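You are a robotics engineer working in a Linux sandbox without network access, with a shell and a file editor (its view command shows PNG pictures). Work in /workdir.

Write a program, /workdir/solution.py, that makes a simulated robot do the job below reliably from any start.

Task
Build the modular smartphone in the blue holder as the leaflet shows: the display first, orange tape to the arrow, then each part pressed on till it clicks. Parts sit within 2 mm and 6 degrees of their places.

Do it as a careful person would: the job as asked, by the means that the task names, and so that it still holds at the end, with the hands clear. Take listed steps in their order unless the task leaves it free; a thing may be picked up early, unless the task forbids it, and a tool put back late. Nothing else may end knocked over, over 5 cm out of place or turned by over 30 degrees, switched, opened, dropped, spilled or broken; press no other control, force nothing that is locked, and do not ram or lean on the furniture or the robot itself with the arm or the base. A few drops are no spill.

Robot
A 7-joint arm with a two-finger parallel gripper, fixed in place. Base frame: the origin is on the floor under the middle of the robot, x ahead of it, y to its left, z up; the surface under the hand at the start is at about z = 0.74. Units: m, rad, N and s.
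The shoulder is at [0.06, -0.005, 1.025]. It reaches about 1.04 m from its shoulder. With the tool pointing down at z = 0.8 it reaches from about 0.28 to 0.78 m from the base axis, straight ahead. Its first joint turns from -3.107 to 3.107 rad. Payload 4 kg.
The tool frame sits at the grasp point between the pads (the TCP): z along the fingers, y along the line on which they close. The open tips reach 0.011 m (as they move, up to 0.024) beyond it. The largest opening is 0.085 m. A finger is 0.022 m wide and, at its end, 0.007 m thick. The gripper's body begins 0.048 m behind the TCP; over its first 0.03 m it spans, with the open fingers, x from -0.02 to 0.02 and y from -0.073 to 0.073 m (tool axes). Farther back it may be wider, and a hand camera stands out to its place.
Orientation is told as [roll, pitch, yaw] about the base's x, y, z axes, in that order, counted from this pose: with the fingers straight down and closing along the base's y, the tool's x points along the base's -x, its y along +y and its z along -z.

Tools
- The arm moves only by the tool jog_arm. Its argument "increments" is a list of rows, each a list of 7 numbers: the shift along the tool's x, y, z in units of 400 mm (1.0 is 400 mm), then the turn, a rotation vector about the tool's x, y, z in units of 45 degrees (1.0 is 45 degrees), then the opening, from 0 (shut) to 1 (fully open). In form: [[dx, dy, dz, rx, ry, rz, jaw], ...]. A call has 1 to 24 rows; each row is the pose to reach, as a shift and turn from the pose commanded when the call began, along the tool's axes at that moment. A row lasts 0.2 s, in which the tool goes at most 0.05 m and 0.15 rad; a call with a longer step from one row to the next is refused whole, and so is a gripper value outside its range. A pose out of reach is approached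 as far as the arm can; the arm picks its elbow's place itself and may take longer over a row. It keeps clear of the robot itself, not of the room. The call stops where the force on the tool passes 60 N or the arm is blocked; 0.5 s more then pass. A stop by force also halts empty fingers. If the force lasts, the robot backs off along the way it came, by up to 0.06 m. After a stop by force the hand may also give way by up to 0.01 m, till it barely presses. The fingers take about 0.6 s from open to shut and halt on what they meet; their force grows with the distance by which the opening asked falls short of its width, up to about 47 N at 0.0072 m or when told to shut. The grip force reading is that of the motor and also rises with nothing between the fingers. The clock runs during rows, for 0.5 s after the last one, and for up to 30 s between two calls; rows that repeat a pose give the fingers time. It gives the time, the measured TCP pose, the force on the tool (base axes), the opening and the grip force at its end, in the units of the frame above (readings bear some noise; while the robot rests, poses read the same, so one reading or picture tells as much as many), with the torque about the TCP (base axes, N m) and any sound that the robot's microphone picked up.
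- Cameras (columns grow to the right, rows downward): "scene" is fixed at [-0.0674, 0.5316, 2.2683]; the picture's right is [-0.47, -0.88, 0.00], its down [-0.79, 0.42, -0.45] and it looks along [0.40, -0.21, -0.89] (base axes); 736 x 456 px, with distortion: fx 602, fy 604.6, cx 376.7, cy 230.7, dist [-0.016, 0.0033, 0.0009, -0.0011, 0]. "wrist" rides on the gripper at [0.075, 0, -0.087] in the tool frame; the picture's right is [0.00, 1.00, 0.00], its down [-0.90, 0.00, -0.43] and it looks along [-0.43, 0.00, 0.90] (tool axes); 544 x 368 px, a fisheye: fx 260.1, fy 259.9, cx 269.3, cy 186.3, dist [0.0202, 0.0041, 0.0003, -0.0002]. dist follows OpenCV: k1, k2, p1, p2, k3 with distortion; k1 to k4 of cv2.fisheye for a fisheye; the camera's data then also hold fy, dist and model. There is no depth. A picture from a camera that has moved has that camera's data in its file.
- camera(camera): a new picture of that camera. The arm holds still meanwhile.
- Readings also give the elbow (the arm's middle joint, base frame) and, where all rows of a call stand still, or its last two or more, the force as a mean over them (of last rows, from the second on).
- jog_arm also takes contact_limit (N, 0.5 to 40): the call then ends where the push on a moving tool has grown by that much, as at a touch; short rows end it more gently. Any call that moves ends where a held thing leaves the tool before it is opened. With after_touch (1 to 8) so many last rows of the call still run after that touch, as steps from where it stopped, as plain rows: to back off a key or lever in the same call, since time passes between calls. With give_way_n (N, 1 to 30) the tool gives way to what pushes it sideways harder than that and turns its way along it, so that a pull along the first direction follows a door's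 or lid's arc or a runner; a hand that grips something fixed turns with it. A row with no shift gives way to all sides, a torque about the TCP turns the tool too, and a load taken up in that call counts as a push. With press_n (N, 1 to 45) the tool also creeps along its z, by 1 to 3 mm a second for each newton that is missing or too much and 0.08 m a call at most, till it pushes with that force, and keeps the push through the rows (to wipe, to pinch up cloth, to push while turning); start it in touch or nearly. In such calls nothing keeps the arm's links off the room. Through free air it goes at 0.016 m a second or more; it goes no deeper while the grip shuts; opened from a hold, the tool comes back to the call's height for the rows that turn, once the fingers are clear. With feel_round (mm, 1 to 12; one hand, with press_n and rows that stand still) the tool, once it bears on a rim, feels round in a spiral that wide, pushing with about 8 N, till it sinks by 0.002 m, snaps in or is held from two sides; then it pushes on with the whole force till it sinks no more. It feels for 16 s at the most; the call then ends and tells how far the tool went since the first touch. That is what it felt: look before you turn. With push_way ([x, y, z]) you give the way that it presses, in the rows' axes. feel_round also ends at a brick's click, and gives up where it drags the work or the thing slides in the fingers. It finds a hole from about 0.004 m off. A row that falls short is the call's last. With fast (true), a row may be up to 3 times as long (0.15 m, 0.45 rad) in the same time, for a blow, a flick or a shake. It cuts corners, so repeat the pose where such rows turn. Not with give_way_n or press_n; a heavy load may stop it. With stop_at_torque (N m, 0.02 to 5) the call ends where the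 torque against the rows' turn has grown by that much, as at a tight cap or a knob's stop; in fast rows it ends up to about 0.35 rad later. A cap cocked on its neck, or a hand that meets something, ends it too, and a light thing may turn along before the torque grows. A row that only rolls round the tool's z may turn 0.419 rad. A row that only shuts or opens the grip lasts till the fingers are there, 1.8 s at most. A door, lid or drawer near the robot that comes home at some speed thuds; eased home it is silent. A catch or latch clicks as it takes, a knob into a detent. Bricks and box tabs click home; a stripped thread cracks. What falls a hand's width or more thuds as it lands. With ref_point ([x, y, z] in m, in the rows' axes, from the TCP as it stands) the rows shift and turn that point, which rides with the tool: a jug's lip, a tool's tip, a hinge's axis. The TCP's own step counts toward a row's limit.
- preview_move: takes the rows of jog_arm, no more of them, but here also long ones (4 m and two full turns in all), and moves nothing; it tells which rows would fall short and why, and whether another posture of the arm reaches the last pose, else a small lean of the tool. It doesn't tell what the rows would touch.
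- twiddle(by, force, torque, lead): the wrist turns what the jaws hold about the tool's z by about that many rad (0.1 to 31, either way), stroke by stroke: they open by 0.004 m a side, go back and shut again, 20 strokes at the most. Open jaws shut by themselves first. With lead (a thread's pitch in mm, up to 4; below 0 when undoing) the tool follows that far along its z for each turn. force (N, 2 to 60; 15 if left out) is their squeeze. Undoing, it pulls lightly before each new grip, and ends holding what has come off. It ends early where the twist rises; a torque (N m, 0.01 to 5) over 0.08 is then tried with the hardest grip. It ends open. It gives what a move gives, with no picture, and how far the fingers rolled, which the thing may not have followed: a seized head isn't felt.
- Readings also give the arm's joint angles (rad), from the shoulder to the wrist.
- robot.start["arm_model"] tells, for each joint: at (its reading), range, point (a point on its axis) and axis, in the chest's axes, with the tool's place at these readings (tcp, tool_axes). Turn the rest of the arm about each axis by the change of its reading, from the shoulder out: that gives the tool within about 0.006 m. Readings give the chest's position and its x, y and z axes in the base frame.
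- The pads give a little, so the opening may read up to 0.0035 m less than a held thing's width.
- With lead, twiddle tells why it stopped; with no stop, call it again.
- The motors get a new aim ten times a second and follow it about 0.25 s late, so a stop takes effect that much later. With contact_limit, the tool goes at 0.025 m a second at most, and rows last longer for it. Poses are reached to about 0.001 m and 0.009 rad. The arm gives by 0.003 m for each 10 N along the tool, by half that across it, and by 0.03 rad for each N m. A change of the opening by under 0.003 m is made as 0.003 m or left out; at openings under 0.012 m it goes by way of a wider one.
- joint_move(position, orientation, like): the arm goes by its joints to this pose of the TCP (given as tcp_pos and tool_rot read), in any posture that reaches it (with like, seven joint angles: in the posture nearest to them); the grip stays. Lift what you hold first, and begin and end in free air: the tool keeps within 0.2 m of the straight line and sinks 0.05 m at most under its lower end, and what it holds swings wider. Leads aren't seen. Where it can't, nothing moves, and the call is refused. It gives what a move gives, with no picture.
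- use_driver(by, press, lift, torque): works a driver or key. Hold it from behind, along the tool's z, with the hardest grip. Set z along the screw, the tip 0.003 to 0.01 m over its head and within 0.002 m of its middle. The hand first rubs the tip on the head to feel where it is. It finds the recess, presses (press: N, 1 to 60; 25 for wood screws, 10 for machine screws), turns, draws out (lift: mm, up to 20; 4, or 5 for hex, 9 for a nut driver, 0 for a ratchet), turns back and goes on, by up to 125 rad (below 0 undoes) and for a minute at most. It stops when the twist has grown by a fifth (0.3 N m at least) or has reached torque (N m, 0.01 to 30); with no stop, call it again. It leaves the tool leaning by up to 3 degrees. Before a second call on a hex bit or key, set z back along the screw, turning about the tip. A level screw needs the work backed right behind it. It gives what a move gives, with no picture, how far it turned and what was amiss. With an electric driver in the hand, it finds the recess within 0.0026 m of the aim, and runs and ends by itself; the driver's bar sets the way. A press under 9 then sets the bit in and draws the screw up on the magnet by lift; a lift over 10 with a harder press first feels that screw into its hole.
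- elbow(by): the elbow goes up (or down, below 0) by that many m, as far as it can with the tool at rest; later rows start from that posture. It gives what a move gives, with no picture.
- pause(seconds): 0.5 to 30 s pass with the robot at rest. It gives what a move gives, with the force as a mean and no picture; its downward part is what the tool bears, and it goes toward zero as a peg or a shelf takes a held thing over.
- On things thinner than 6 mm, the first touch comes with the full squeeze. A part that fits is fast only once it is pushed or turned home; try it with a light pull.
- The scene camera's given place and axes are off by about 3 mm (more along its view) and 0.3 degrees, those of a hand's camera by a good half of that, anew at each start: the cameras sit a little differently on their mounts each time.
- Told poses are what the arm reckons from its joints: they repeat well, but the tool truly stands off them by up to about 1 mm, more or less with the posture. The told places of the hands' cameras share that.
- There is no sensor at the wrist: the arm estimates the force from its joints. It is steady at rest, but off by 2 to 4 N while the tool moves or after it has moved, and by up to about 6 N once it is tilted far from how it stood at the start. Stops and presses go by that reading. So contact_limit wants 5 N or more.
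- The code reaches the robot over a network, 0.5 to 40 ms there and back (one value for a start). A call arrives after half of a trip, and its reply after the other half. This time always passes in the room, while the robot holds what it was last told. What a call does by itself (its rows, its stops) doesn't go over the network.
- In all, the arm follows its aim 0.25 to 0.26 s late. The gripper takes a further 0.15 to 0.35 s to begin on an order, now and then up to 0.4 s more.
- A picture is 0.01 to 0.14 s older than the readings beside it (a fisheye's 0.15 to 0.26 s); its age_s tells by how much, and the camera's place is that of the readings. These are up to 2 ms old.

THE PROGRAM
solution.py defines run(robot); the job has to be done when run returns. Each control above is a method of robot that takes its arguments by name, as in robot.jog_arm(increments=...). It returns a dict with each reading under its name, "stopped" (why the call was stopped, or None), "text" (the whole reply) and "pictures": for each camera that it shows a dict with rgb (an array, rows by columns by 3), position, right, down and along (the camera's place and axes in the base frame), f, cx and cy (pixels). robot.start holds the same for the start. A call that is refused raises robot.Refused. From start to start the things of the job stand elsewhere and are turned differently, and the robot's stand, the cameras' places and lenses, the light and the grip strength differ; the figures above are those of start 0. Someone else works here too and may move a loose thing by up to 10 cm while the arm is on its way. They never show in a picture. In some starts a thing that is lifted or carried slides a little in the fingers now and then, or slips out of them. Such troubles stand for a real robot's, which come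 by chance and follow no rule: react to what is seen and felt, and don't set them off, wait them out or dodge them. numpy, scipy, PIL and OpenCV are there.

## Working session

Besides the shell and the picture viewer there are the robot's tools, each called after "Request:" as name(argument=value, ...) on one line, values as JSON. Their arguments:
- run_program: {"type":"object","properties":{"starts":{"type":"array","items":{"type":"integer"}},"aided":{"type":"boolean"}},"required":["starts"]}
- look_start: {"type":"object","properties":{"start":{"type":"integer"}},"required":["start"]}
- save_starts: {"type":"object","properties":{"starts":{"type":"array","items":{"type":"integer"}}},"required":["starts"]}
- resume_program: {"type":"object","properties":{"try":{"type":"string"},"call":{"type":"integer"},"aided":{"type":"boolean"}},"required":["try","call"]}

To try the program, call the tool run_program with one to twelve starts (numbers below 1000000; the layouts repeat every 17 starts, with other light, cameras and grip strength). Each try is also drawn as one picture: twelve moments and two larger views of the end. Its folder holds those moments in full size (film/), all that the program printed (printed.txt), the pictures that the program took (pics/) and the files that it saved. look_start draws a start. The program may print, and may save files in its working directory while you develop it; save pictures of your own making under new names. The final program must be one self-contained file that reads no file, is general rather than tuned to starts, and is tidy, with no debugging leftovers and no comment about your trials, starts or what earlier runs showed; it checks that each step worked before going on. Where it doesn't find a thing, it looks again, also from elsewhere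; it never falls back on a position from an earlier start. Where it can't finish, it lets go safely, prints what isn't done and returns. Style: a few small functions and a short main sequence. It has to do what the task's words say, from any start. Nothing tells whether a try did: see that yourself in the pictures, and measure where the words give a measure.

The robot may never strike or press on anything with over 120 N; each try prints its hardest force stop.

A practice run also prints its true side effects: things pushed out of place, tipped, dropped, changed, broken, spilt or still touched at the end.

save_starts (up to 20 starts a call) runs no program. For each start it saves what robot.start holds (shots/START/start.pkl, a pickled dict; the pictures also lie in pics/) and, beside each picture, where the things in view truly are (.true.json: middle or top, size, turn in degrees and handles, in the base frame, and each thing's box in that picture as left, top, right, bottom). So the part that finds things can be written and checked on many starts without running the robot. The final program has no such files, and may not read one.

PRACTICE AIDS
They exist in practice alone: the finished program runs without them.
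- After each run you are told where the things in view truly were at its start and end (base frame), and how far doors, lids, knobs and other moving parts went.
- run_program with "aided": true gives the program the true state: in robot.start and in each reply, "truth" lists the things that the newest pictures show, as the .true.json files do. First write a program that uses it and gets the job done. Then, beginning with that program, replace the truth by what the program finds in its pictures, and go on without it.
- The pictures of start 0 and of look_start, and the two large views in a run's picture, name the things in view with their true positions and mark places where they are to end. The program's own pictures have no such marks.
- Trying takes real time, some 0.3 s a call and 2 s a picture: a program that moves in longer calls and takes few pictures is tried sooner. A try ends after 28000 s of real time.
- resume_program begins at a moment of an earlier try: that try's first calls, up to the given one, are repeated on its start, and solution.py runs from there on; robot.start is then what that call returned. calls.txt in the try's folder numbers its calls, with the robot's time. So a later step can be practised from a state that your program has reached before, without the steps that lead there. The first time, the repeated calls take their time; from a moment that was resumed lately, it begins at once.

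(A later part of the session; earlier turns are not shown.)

Request:
run_program(starts=[0], aided=true)

```text
start 0: the program ran to its end; ended at 49 s after 56 calls; force stops 1, the hardest at 61 N; side effects: kp board was pushed out of place; picture: runs/003_start0/film.png
truly, at the start (base frame, m): display module middle [0.536, 0.43, 0.753], turned -88.0 degrees; core frame middle [0.631, 0.434, 0.754], turned -88.0 degrees; speaker module middle [0.6, 0.082, 0.755], turned -90.0 degrees; charging port module middle [0.6, 0.03, 0.755], turned -90.0 degrees; vibration motor middle [0.601, -0.022, 0.755], turned -90.0 degrees; module bracket middle [0.776, -0.072, 0.754], turned -90.0 degrees; logic board middle [0.541, 0.316, 0.753], turned -88.0 degrees; processor shield middle [0.601, -0.074, 0.754], turned -90.0 degrees; radio shield middle [0.655, 0.082, 0.754], turned -90.0 degrees; sim holder middle [0.655, 0.031, 0.754], turned -90.0 degrees; wide camera middle [0.656, -0.021, 0.754], turned -90.0 degrees; zoom camera middle [0.656, -0.074, 0.754], turned -90.0 degrees; earpiece module middle [0.71, 0.083, 0.754], turned -90.0 degrees; slim battery middle [0.636, 0.32, 0.755], turned -88.0 degrees; charging coil middle [0.731, 0.324, 0.754], turned -88.0 degrees; teal back shell middle [0.726, 0.437, 0.755], turned -88.0 degrees
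truly, at the end (base frame, m): display module middle [0.536, 0.43, 0.753], turned -88.0 degrees; core frame middle [0.631, 0.434, 0.754], turned -88.0 degrees; speaker module middle [0.597, -0.093, 0.748], turned -8.0 degrees; charging port module middle [0.616, -0.094, 0.748], turned -5.0 degrees; module bracket middle [0.781, 0.039, 0.747], turned -9.0 degrees; logic board middle [0.541, 0.316, 0.753], turned -88.0 degrees; processor shield middle [0.719, -0.134, 0.747], turned -20.0 degrees; sim holder middle [0.631, -0.042, 0.747], turned -34.0 degrees; wide camera middle [0.695, -0.051, 0.752], turned -13.0 degrees; zoom camera middle [0.733, -0.08, 0.751], turned -70.0 degrees; earpiece module middle [0.612, 0.026, 0.747], turned -13.0 degrees; slim battery middle [0.636, 0.32, 0.755], turned -88.0 degrees; charging coil middle [0.731, 0.324, 0.754], turned -88.0 degrees; teal back shell middle [0.726, 0.437, 0.755], turned -88.0 degrees; camera bezel middle [0.705, 0.05, 0.747], turned -10.0 degrees; lens ring middle [0.48, -0.032, 0.742], turned -128.0 degrees
time_s: 2.4
tcp_pos: [0.5996, 0.2006, 0.9997]
tool_rot: [-0.005, 0.0, 0.0]
wrist_force: [0.2, -0.5, 0.3]
ft_torque: [0.0, -0.09, 0.07]
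gripper_width: 0.0853
grasp_force: 0.0
joint angles: [0.803, 0.836, 1.093, 1.052, -0.716, 1.606, -3.063]
elbow: [0.2861, 0.2211, 1.3018]
joints allow a turn about the tool's z of: [0.0, -6.283]
chest position: [0.0, -0.0001, 1.0249]
chest axes: [[1.0, 0.0001, 0.0], [-0.0001, 1.0, 0.0001], [0.0, -0.0001, 1.0]]
dict_keys(['stopped', 'text', 'time_s', 'tcp_pos', 'tool_rot', 'wrist_force', 'ft_torque', 'gripper_width', 'grasp_force', 'joint angles', 'elbow', "joints allow a turn about the tool's z of", 'chest position', 'chest axes', 'truth', 'pictures']) dict_keys([])
over None None [0.6 0.2 1. ]
leaf None None [0.8743 0.05   0.866 ]
leaf None None [0.8743 0.15   0.866 ]
leaf None None [0.8743 0.25   0.866 ]
leaf None None [0.8743 0.35   0.866 ]
leaf None None [0.9223 0.35   0.93  ]
leaf None None [0.9223 0.25   0.93  ]
leaf None None [0.9223 0.15   0.93  ]
leaf None None [0.9223 0.05   0.93  ]
leaf None None [0.9703 0.05   0.994 ]
leaf None None [0.9703 0.15   0.994 ]
leaf None None [0.9703 0.25   0.994 ]
leaf None None [0.9703 0.35   0.994 ]
stopped stopped in row 4: the force on the tool passed its limit at 61 N (the readings are from after the stop); the commanded pose is now the measured one
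top None None [0.71 0.19 0.8 ]
top None None [0.57 0.43 0.8 ]
top None None [0.66 0.43 0.8 ]
top None None [0.75 0.43 0.8 ]
top None None [0.76 0.32 0.8 ]
top None None [0.67 0.32 0.8 ]
top None None [0.57 0.32 0.8 ]
top None None [0.63  0.055 0.785]
top None None [ 0.63  -0.05   0.785]
top None None [ 0.685 -0.05   0.785]
stopped stopped in row 4: the held thing left the tool; the commanded pose is now the measured one
top None None [0.685 0.055 0.785]
stopped stopped in row 4: the arm was blocked (hand on something outside); the commanded pose is now the measured one
top None None [0.74  0.055 0.785]
stopped stopped in row 4: the arm was blocked (hand on something outside); the commanded pose is now the measured one
top None None [0.79  0.    0.785]
top None None [ 0.79  -0.07   0.785]
```

View /workdir/runs/003_start0/film.png

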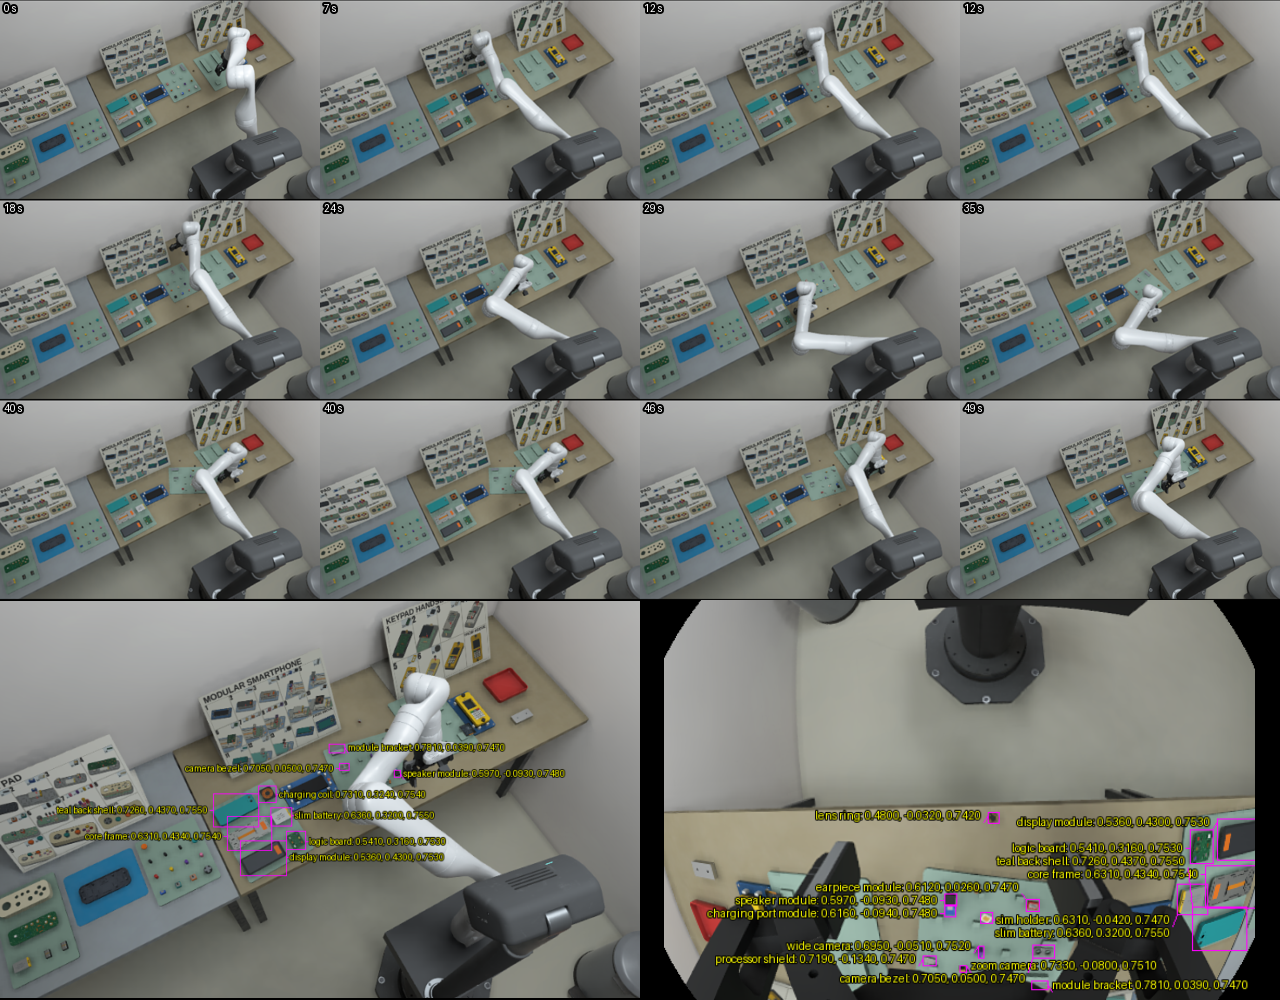

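```bash
cd /workdir; ls runs/003_start0 runs/003_start0/pics | head -70; cat runs/003_start0/calls.txt | cut -c1-200 | head -40; python3 -c "
import pickle
S=pickle.load(open('runs/003_start0/shots.pkl','rb'))
print(S[0][1].keys()); print(S[0][1]['text'])
for t,r in S[:14]: print(t, r['pictures']['wrist']['position'], r['pictures']['wrist']['along'])
"
```

```text
runs/003_start0:
calls.txt
film
film.png
pics
printed.txt
shots.pkl
solution.py

runs/003_start0/pics:
000_scene.json
000_scene.png
000_wrist.json
000_wrist.png
002_wrist.json
002_wrist.png
004_wrist.json
004_wrist.png
007_wrist.json
007_wrist.png
009_wrist.json
009_wrist.png
011_wrist.json
011_wrist.png
013_wrist.json
013_wrist.png
016_wrist.json
016_wrist.png
018_wrist.json
018_wrist.png
020_wrist.json
020_wrist.png
022_wrist.json
022_wrist.png
025_wrist.json
025_wrist.png
027_wrist.json
027_wrist.png
029_wrist.json
029_wrist.png
033_wrist.json
033_wrist.png
035_wrist.json
035_wrist.png
038_wrist.json
038_wrist.png
040_wrist.json
040_wrist.png
042_wrist.json
042_wrist.png
044_wrist.json
044_wrist.png
047_wrist.json
047_wrist.png
049_wrist.json
049_wrist.png
051_wrist.json
051_wrist.png
054_wrist.json
054_wrist.png
056_wrist.json
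056_wrist.png
058_wrist.json
058_wrist.png
060_wrist.json
060_wrist.png
063_wrist.json
063_wrist.png
1 2.4 s jog_arm
2 2.4 s camera
3 4.9 s jog_arm
4 4.9 s camera
5 6.9 s jog_arm
6 7.0 s camera
7 8.4 s jog_arm
8 8.5 s camera
9 9.9 s jog_arm
10 10.0 s camera
11 10.7 s jog_arm
12 10.7 s camera
13 12.2 s jog_arm
14 12.3 s camera
15 13.8 s jog_arm
16 13.8 s camera
17 15.9 s jog_arm
18 15.9 s camera
19 16.7 s jog_arm
20 16.7 s camera
21 18.5 s jog_arm
22 18.5 s camera
23 20.0 s jog_arm
24 20.1 s camera
25 21.6 s jog_arm
26 21.6 s camera
27 24.0 s jog_arm
28 25.3 s jog_arm
29 25.4 s camera
30 27.7 s jog_arm
31 27.7 s camera
32 29.0 s jog_arm
33 29.1 s camera
34 30.4 s jog_arm
35 30.4 s camera
36 31.9 s jog_arm
37 32.0 s camera
38 33.3 s jog_arm
39 33.3 s camera
40 34.9 s jog_arm
dict_keys(['stopped', 'text', 'taken', 'truth', 'pictures'])
taken
over [0.5239 0.2007 1.087 ] [ 0.4293 -0.0029 -0.9032]
leaf [0.7732 0.05   0.923 ] [ 0.7098  0.0043 -0.7044]
leaf [0.7716 0.0941 0.9217] [ 0.7138  0.0018 -0.7004]
leaf [0.7701 0.1033 0.9209] [ 0.7192  0.0029 -0.6948]
leaf [0.7682 0.1146 0.9201] [ 0.7222  0.0083 -0.6916]
leaf [0.7692 0.1139 0.9233] [ 0.722   0.0083 -0.6918]
leaf [0.7702 0.0139 0.9218] [ 0.7238  0.0092 -0.6899]
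leaf [ 0.7707 -0.0862  0.922 ] [ 0.7237  0.0093 -0.6902]
leaf [ 0.7699 -0.1853  0.9199] [ 0.7282  0.0097 -0.6852]
leaf [ 0.7699 -0.1853  0.9201] [ 0.7285  0.0097 -0.685 ]
leaf [ 0.7687 -0.0855  0.921 ] [ 0.7272  0.0101 -0.6864]
leaf [0.768  0.0146 0.9212] [ 0.7272  0.0103 -0.6864]
leaf [0.7672 0.1149 0.9213] [ 0.7271  0.0103 -0.6864]
top [ 0.5206 -0.0465  0.8394] [ 0.4732  0.0137 -0.8809]
```

```bash
cd /workdir; python3 -c "
import pickle,cv2,numpy as np
S=pickle.load(open('runs/003_start0/shots.pkl','rb'))
ims=[cv2.resize(S[i][1]['pictures']['wrist']['rgb'][::-1,::-1,::-1],None,fx=2,fy=2,interpolation=cv2.INTER_CUBIC) for i in (0,4)]
cv2.imwrite('view/a.png',np.vstack(ims))
"
```

```text
(no output)
```

View /workdir/view/a.png

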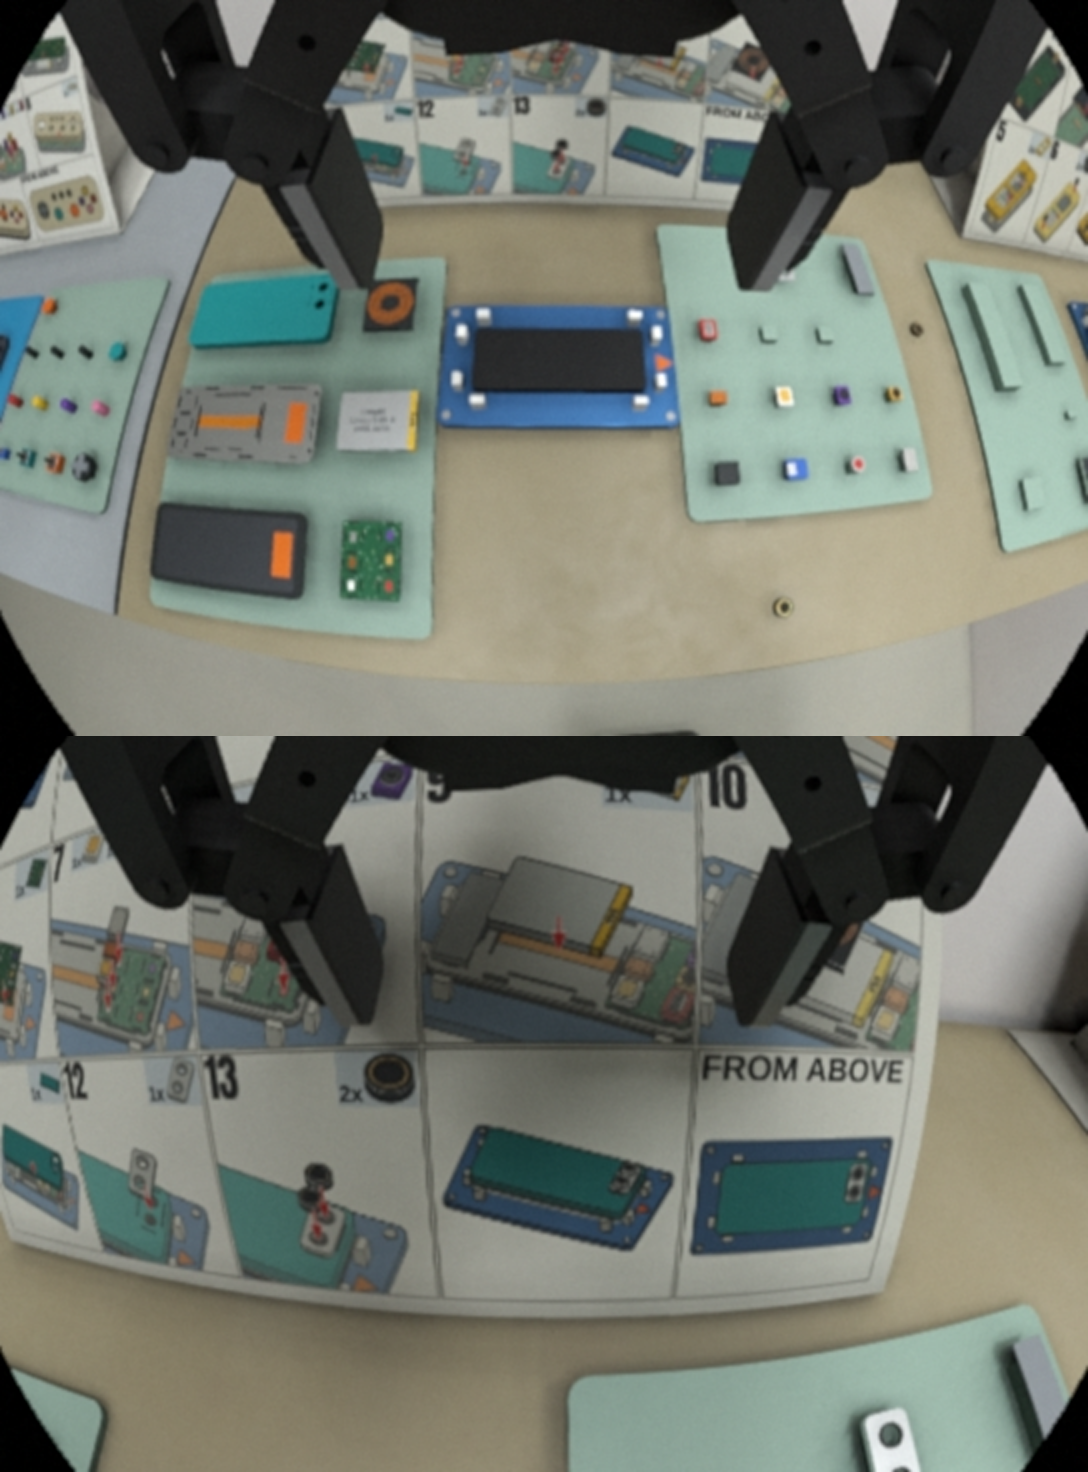

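```bash
cd /workdir; cat > dev/geo.py <<'EOF'
import numpy as np, cv2, pickle, json
def project(cam, P):
    P = np.asarray(P, float) - cam['position']
    x, y, z = P @ cam['right'], P @ cam['down'], P @ cam['along']
    k = cam['dist']
    if cam['model'] == 'fisheye':
        r = np.hypot(x, y) + 1e-12; t = np.arctan2(r, z); t2 = t * t
        s = t * (1 + t2 * (k[0] + t2 * (k[1] + t2 * (k[2] + t2 * k[3])))) / r
        u, v = x * s, y * s
    else:
        z = np.maximum(z, 1e-3); x, y = x / z, y / z; r2 = x * x + y * y
        s = 1 + r2 * (k[0] + r2 * (k[1] + r2 * k[4]))
        u = x * s + 2 * k[2] * x * y + k[3] * (r2 + 2 * x * x); v = y * s + k[2] * (r2 + 2 * y * y) + 2 * k[3] * x * y
    return np.stack([cam['cx'] + cam['f'] * u, cam['cy'] + cam['fy'] * v], -1)
def plane_view(cam, o, eu, ev, w, h, res):
    u, v = np.meshgrid((np.arange(w) - (w - 1) / 2) * res, (np.arange(h) - (h - 1) / 2) * res)
    P = np.asarray(o) + u[..., None] * np.asarray(eu, float) + v[..., None] * np.asarray(ev, float)
    m = project(cam, P).astype(np.float32)
    return cv2.remap(cam['rgb'], m[..., 0], m[..., 1], cv2.INTER_CUBIC)
def top(cam, c, w, h, res):
    return plane_view(cam, c, [0, -1, 0], [-1, 0, 0], w, h, res)
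def save(name, im): cv2.imwrite('/workdir/view/' + name, np.ascontiguousarray(im[..., ::-1]))
EOF
python3 -c "
import sys; sys.path.insert(0,'dev')
from geo import *
ims=[]
for s in range(17):
    c=pickle.load(open(f'shots/{s}/start.pkl','rb'))['pictures']['scene']
    im=top(c,[0.6,0.1,0.745],400,260,0.003).copy(); cv2.putText(im,str(s),(10,30),0,1,(255,0,0),2); 
    for x in np.arange(0.3,1.0,0.1):
        for y in np.arange(-0.4,0.7,0.1): cv2.circle(im,(int(199.5-(y-0.1)/0.003),int(129.5-(x-0.6)/0.003)),1,(255,0,255),-1)
    ims.append(im)
ims+= [ims[0]*0]*3
save('a.png',np.vstack([np.hstack(ims[r*4:r*4+4]) for r in range(5)]))
"
```

```text
(no output)
```

View /workdir/view/a.png

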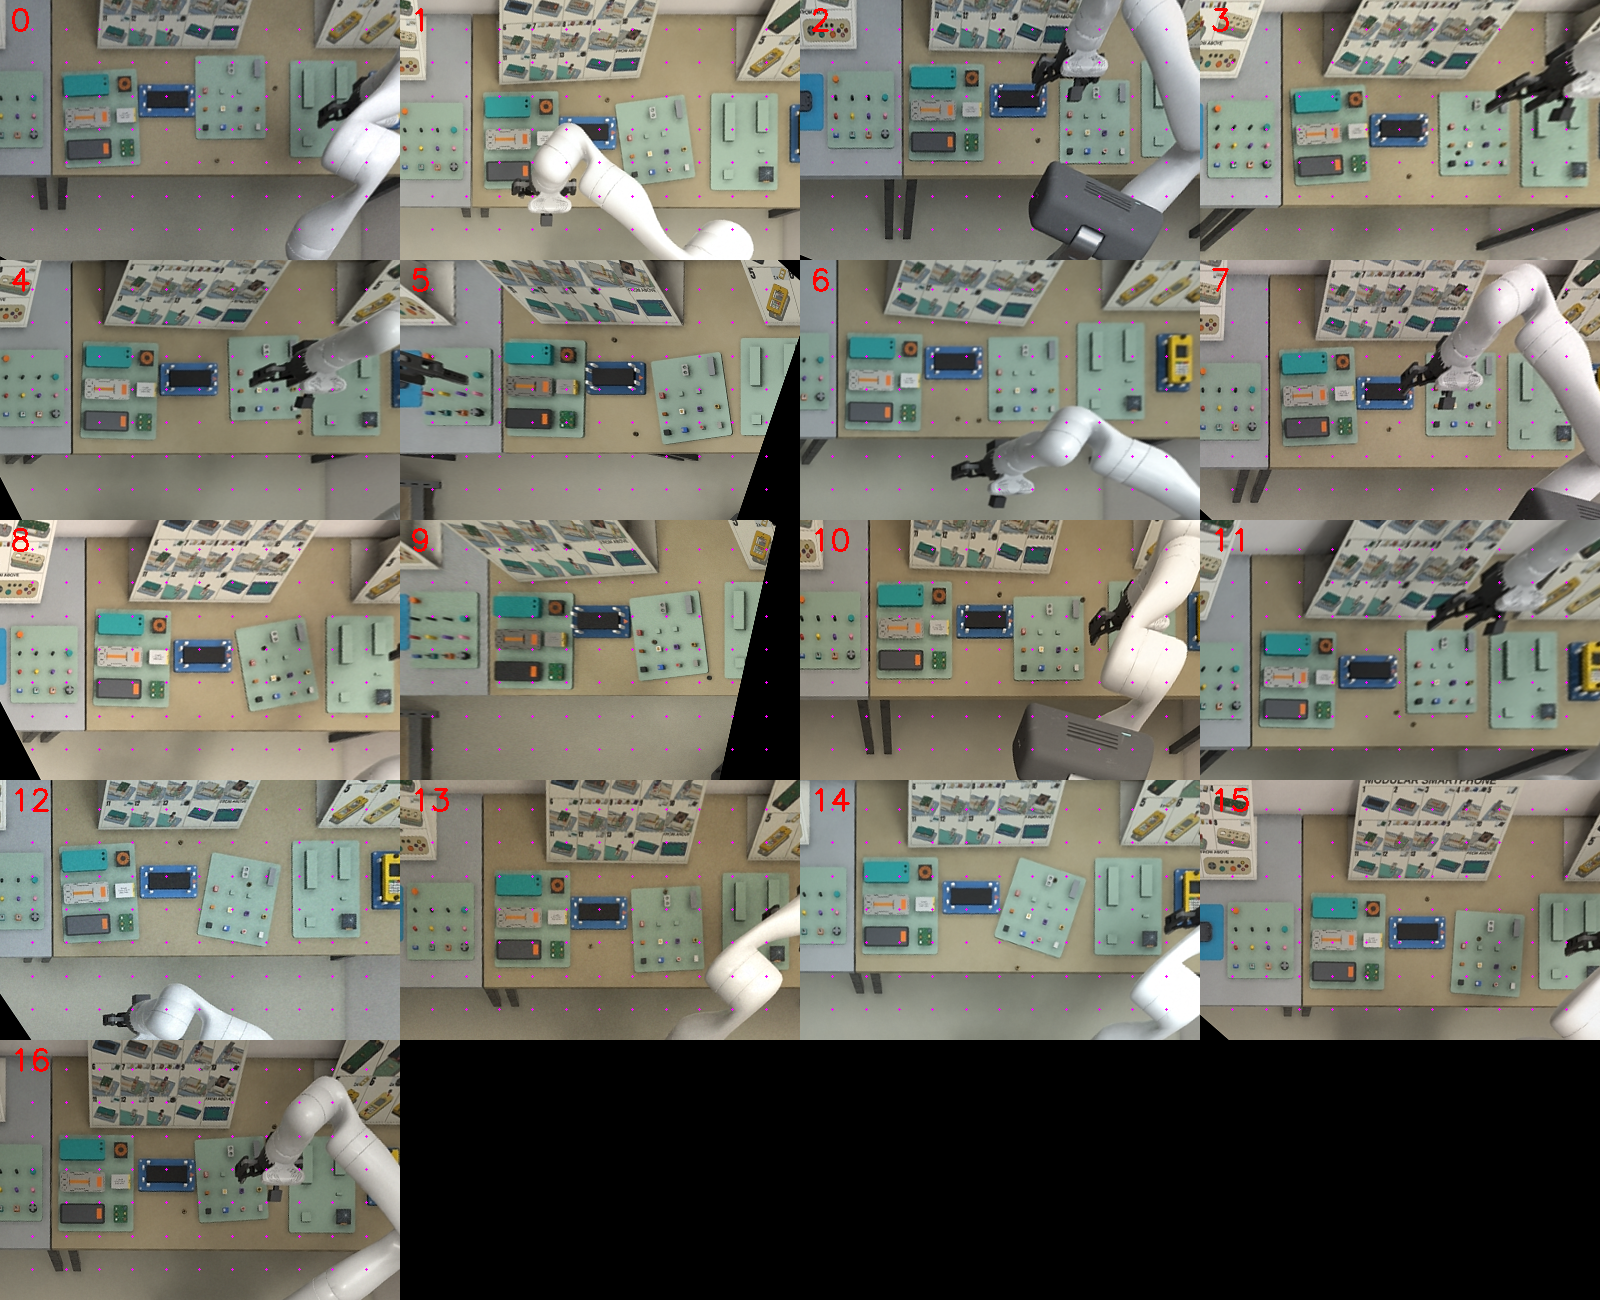

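```bash
cd /workdir; cat > dev/lib.py <<'EOF'
import numpy as np, cv2, pickle
from scipy.spatial.transform import Rotation as Rot
R0 = np.diag([-1.0, 1.0, -1.0])
CAM = np.array([0.075, 0, -0.087])
def rot(yaw=0.0, pitch=0.0, roll=0.0):
    return Rot.from_euler('xyz', [roll, pitch, yaw]).as_matrix() @ R0
def pose_of(r):
    return np.array(r['tcp_pos'], float), Rot.from_euler('xyz', r['tool_rot']).as_matrix() @ R0
class Arm:
    def __init__(s, robot):
        s.r = robot; s.last = robot.start
        s.p, s.R = pose_of(robot.start)
        s.jaw = 1.0
    def rows(s, poses):
        out = []
        for p, R, j in poses:
            d = s.R.T @ (p - s.p) / 0.4
            w = Rot.from_matrix(s.R.T @ R).as_rotvec() / (np.pi / 4)
            out.append([*map(float, d), *map(float, w), float(j)])
        return out
    def move(s, p=None, R=None, jaw=None, step=0.045, hold=0, **kw):
        p = s.p if p is None else np.array(p, float); R = s.R if R is None else R
        jaw = s.jaw if jaw is None else jaw
        w = Rot.from_matrix(s.R.T @ R).as_rotvec()
        n = max(1, int(np.ceil(max(np.linalg.norm(p - s.p) / step, np.linalg.norm(w) / 0.14))))
        path = [(s.p + (p - s.p) * k / n, s.R @ Rot.from_rotvec(w * k / n).as_matrix(), jaw) for k in range(1, n + 1)]
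        path += [path[-1]] * hold
        for i in range(0, len(path), 24):
            c = path[i:i + 24]
            s.last = s.r.jog_arm(increments=s.rows(c), **kw)
            s.p, s.R = c[-1][0], c[-1][1]
            extra = [l for l in s.last['text'].split('\n') if l.split(':')[0] not in s.last]
            if extra: print('   TEXT', extra)
            if s.last['stopped'] or 'commanded pose' in s.last['text'] or np.linalg.norm(s.p - s.last['tcp_pos']) > 0.004:
                print('   stopped', s.last['stopped'], s.p.round(4), s.last['tcp_pos'])
                s.p, s.R = pose_of(s.last); break
        s.jaw = jaw
        return s.last
EOF
cat > dev/explore1.py <<'EOF'
def run(robot):
    a = Arm(robot); shots = []
    def snap(tag):
        r = robot.camera(camera='wrist')
        shots.append((tag, r['pictures']['wrist'], r.get('truth'), a.last['tcp_pos'], a.last['tool_rot']))
        print(tag, a.last['tcp_pos'], a.last['tool_rot'], a.p.round(4), a.last['joint angles'])
    r = a.move([0.5, 0.04, 1.0], rot())
    snap('over')
    up = np.array([0.45, 0, 0.89]); n = np.array([-0.89, 0, 0.45])
    R = rot(0, -0.65)
    ys = [0.04 + 0.08 * k for k in (-2, -1, 0, 1, 2)]
    for v, yy in [(0.075, ys), (0.16, ys[::-1]), (0.24, ys)]:
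        for y in yy:
            c = np.array([0.69, y, 0.74]) + up * v + n * 0.165
            a.move(c - R @ CAM, R, hold=2)
            snap('leaf')
    a.move([0.55, 0.05, 1.0], rot())
    pts = [(0.535, 0.045, 0.80), (0.414, 0.297, 0.80), (0.509, 0.295, 0.80), (0.604, 0.293, 0.80), (0.602, 0.18, 0.80), (0.507, 0.181, 0.80), (0.412, 0.183, 0.80)]
    for x in (0.38, 0.435, 0.49, 0.55):
        for y in (-0.115, -0.22): pts.append((x, y, 0.79))
    for x, y, z in pts:
        a.move([x + 0.02, y, z], rot(), hold=2); snap('top')
    pickle.dump(shots, open('shots.pkl', 'wb'))
    a.move([0.5, 0.1, 1.0], rot())
EOF
cat dev/lib.py dev/explore1.py > solution.py
```

```text
(no output)
```

Request:
run_program(starts=[15], aided=true)

```text
start 15: the program ran to its end; ended at 54 s after 64 calls; force stops 0; side effects: none; picture: runs/004_start15/film.png
truly, at the start (base frame, m): display module middle [0.414, 0.297, 0.753], turned -91.0 degrees; core frame middle [0.509, 0.295, 0.754], turned -91.0 degrees; speaker module middle [0.382, -0.085, 0.755], turned -94.0 degrees; charging port module middle [0.379, -0.137, 0.755], turned -94.0 degrees; vibration motor middle [0.375, -0.188, 0.755], turned -94.0 degrees; module bracket middle [0.546, -0.252, 0.754], turned -94.0 degrees; logic board middle [0.412, 0.183, 0.753], turned -91.0 degrees; processor shield middle [0.372, -0.24, 0.754], turned -94.0 degrees; radio shield middle [0.437, -0.088, 0.754], turned -94.0 degrees; sim holder middle [0.434, -0.14, 0.754], turned -94.0 degrees; wide camera middle [0.43, -0.192, 0.754], turned -94.0 degrees; zoom camera middle [0.427, -0.244, 0.754], turned -94.0 degrees; earpiece module middle [0.492, -0.092, 0.754], turned -94.0 degrees; slim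 battery middle [0.507, 0.181, 0.755], turned -91.0 degrees; charging coil middle [0.602, 0.18, 0.754], turned -91.0 degrees; teal back shell middle [0.604, 0.294, 0.755], turned -91.0 degrees
truly, at the end (base frame, m): display module middle [0.414, 0.297, 0.753], turned -91.0 degrees; core frame middle [0.509, 0.295, 0.754], turned -91.0 degrees; speaker module middle [0.382, -0.085, 0.755], turned -94.0 degrees; charging port module middle [0.379, -0.137, 0.755], turned -94.0 degrees; vibration motor middle [0.375, -0.188, 0.755], turned -94.0 degrees; module bracket middle [0.546, -0.252, 0.754], turned -94.0 degrees; logic board middle [0.412, 0.183, 0.753], turned -91.0 degrees; processor shield middle [0.372, -0.24, 0.754], turned -94.0 degrees; radio shield middle [0.437, -0.088, 0.754], turned -94.0 degrees; sim holder middle [0.434, -0.14, 0.754], turned -94.0 degrees; wide camera middle [0.43, -0.192, 0.754], turned -94.0 degrees; zoom camera middle [0.427, -0.244, 0.754], turned -94.0 degrees; earpiece module middle [0.492, -0.092, 0.754], turned -94.0 degrees; slim battery middle [0.507, 0.181, 0.755], turned -91.0 degrees; charging coil middle [0.602, 0.18, 0.754], turned -91.0 degrees; teal back shell middle [0.604, 0.294, 0.755], turned -91.0 degrees
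1.082, 0.515, -2.03]
leaf [0.7631, -0.1204, 1.0042] [0.0, -0.651, 0.0] [ 0.7635 -0.12    1.004 ] [0.14, 0.661, 0.661, 1.377, -0.906, 0.73, -2.304]
leaf [0.7636, -0.0401, 1.0046] [-0.002, -0.651, 0.0] [ 0.7635 -0.04    1.004 ] [0.332, 0.646, 0.714, 1.426, -0.848, 0.665, -2.459]
leaf [0.7638, 0.0396, 1.0044] [-0.002, -0.651, 0.0] [0.7635 0.04   1.004 ] [0.52, 0.663, 0.784, 1.428, -0.787, 0.641, -2.641]
leaf [0.7635, 0.1194, 1.0045] [-0.002, -0.651, 0.0] [0.7635 0.12   1.004 ] [0.695, 0.712, 0.864, 1.382, -0.733, 0.66, -2.834]
leaf [0.764, 0.2, 1.0042] [-0.002, -0.651, 0.0] [0.7635 0.2    1.004 ] [0.855, 0.812, 1.0, 1.281, -0.763, 0.745, -2.988]
top [0.5558, 0.0447, 0.8002] [-0.002, -0.002, 0.002] [0.555 0.045 0.8  ] [0.572, 0.859, 0.817, 1.672, -0.747, 0.948, -2.613]
top [0.4349, 0.2972, 0.8001] [-0.002, -0.002, 0.002] [0.434 0.297 0.8  ] [1.279, 0.93, 1.044, 1.747, -0.927, 1.042, -3.03]
top [0.5299, 0.2949, 0.8001] [-0.002, -0.002, 0.002] [0.529 0.295 0.8  ] [1.068, 1.03, 1.009, 1.449, -0.906, 1.168, -3.06]
top [0.6248, 0.293, 0.7997] [-0.002, 0.0, 0.002] [0.624 0.293 0.8  ] [0.922, 1.272, 1.292, 1.059, -1.173, 1.484, -3.061]
top [0.6224, 0.1801, 0.7997] [-0.002, -0.002, 0.002] [0.622 0.18  0.8  ] [0.845, 1.227, 1.306, 1.295, -1.164, 1.422, -2.766]
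top [0.5273, 0.1811, 0.8002] [-0.002, -0.002, 0.002] [0.527 0.181 0.8  ] [1.049, 1.148, 1.346, 1.669, -1.159, 1.325, -2.621]
top [0.432, 0.1827, 0.8001] [-0.002, -0.002, 0.002] [0.432 0.183 0.8  ] [1.246, 1.077, 1.393, 1.976, -1.162, 1.232, -2.525]
top [0.4006, -0.1152, 0.7897] [0.0, -0.002, 0.002] [ 0.4   -0.115  0.79 ] [0.499, 1.002, 1.356, 2.164, -1.173, 1.103, -1.635]
top [0.3998, -0.2203, 0.7899] [0.0, -0.002, 0.002] [ 0.4  -0.22  0.79] [0.201, 1.031, 1.314, 2.014, -1.152, 1.14, -1.491]
top [0.4554, -0.1149, 0.7901] [-0.002, 0.0, 0.002] [ 0.455 -0.115  0.79 ] [0.492, 1.051, 1.33, 1.991, -1.159, 1.168, -1.789]
top [0.4555, -0.2202, 0.7902] [0.0, 0.0, 0.002] [ 0.455 -0.22   0.79 ] [0.215, 1.08, 1.299, 1.85, -1.143, 1.204, -1.655]
top [0.5102, -0.1153, 0.7898] [-0.002, 0.0, 0.002] [ 0.51  -0.115  0.79 ] [0.461, 1.098, 1.3, 1.808, -1.147, 1.223, -1.934]
top [0.5099, -0.2202, 0.7902] [0.0, -0.002, 0.002] [ 0.51 -0.22  0.79] [0.208, 1.126, 1.278, 1.674, -1.136, 1.262, -1.808]
top [0.57, -0.1149, 0.7901] [-0.002, 0.0, 0.002] [ 0.57  -0.115  0.79 ] [0.412, 1.155, 1.285, 1.59, -1.145, 1.3, -2.084]
top [0.5698, -0.2202, 0.79] [0.0, -0.002, 0.002] [ 0.57 -0.22  0.79] [0.175, 1.182, 1.264, 1.456, -1.138, 1.333, -1.972]
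```

```bash
cd /workdir; head -20 runs/004_start15/printed.txt | cut -c1-250; python3 -c "
import sys; sys.path.insert(0,'dev')
from geo import *
S=pickle.load(open('runs/004_start15/shots.pkl','rb'))
L=[s[1] for s in S if s[0]=='leaf']
def im(c): return cv2.resize(c['rgb'][::-1,::-1][40:300,130:414],None,fx=2.6,fy=2.6,interpolation=cv2.INTER_CUBIC)
top_=L[10:15][::-1]; mid=L[5:10]; bot=L[0:5][::-1]
A=top_+mid+bot
for k in range(4):
    q=[im(c) for c in A[k*4:k*4+4]]
    while len(q)<4: q.append(q[0]*0)
    save(f'leaf{k}.png',np.vstack([np.hstack(q[:2]),np.hstack(q[2:])]))
"
```

```text
over [0.5008, 0.0403, 0.9998] [-0.003, 0.002, 0.0] [0.5  0.04 1.  ] [0.421, 0.375, 0.469, 1.578, -0.173, 1.232, -3.061]
leaf [0.6898, -0.1206, 0.8575] [0.0, -0.651, 0.0] [ 0.6893 -0.12    0.8571] [-0.417, 0.698, -0.225, 1.792, -0.724, 0.045, -2.138]
leaf [0.6896, -0.0403, 0.8574] [0.0, -0.651, 0.0] [ 0.6893 -0.04    0.8571] [-0.183, 0.668, -0.133, 1.847, -0.822, -0.024, -2.208]
leaf [0.6894, 0.0398, 0.8575] [0.0, -0.651, 0.0] [0.6893 0.04   0.8571] [0.122, 0.658, 0.052, 1.852, -0.956, -0.03, -2.269]
leaf [0.6896, 0.1194, 0.8577] [-0.002, -0.651, 0.0] [0.6893 0.12   0.8571] [0.515, 0.7, 0.38, 1.81, -1.084, 0.072, -2.375]
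leaf [0.6901, 0.2002, 0.8578] [-0.002, -0.651, 0.0] [0.6893 0.2    0.8571] [0.846, 0.808, 0.686, 1.717, -1.009, 0.223, -2.688]
leaf [0.728, 0.1995, 0.9336] [-0.002, -0.651, 0.0] [0.7275 0.2    0.9328] [0.906, 0.813, 0.927, 1.522, -0.874, 0.518, -2.855]
leaf [0.7278, 0.1199, 0.9332] [0.0, -0.651, 0.0] [0.7275 0.12   0.9328] [0.726, 0.723, 0.805, 1.618, -0.934, 0.443, -2.618]
leaf [0.7279, 0.0395, 0.9333] [0.0, -0.651, 0.0] [0.7275 0.04   0.9328] [0.506, 0.661, 0.679, 1.665, -1.002, 0.417, -2.384]
leaf [0.7278, -0.0403, 0.9335] [0.0, -0.651, 0.0] [ 0.7275 -0.04    0.9328] [0.272, 0.635, 0.564, 1.662, -1.044, 0.436, -2.189]
leaf [0.7276, -0.1204, 0.9331] [0.0, -0.651, 0.0] [ 0.7275 -0.12    0.9328] [0.072, 0.653, 0.513, 1.611, -1.082, 0.515, -2.03]
leaf [0.7631, -0.1204, 1.0042] [0.0, -0.651, 0.0] [ 0.7635 -0.12    1.004 ] [0.14, 0.661, 0.661, 1.377, -0.906, 0.73, -2.304]
leaf [0.7636, -0.0401, 1.0046] [-0.002, -0.651, 0.0] [ 0.7635 -0.04    1.004 ] [0.332, 0.646, 0.714, 1.426, -0.848, 0.665, -2.459]
leaf [0.7638, 0.0396, 1.0044] [-0.002, -0.651, 0.0] [0.7635 0.04   1.004 ] [0.52, 0.663, 0.784, 1.428, -0.787, 0.641, -2.641]
leaf [0.7635, 0.1194, 1.0045] [-0.002, -0.651, 0.0] [0.7635 0.12   1.004 ] [0.695, 0.712, 0.864, 1.382, -0.733, 0.66, -2.834]
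leaf [0.764, 0.2, 1.0042] [-0.002, -0.651, 0.0] [0.7635 0.2    1.004 ] [0.855, 0.812, 1.0, 1.281, -0.763, 0.745, -2.988]
top [0.5558, 0.0447, 0.8002] [-0.002, -0.002, 0.002] [0.555 0.045 0.8  ] [0.572, 0.859, 0.817, 1.672, -0.747, 0.948, -2.613]
top [0.4349, 0.2972, 0.8001] [-0.002, -0.002, 0.002] [0.434 0.297 0.8  ] [1.279, 0.93, 1.044, 1.747, -0.927, 1.042, -3.03]
top [0.5299, 0.2949, 0.8001] [-0.002, -0.002, 0.002] [0.529 0.295 0.8  ] [1.068, 1.03, 1.009, 1.449, -0.906, 1.168, -3.06]
top [0.6248, 0.293, 0.7997] [-0.002, 0.0, 0.002] [0.624 0.293 0.8  ] [0.922, 1.272, 1.292, 1.059, -1.173, 1.484, -3.061]
```

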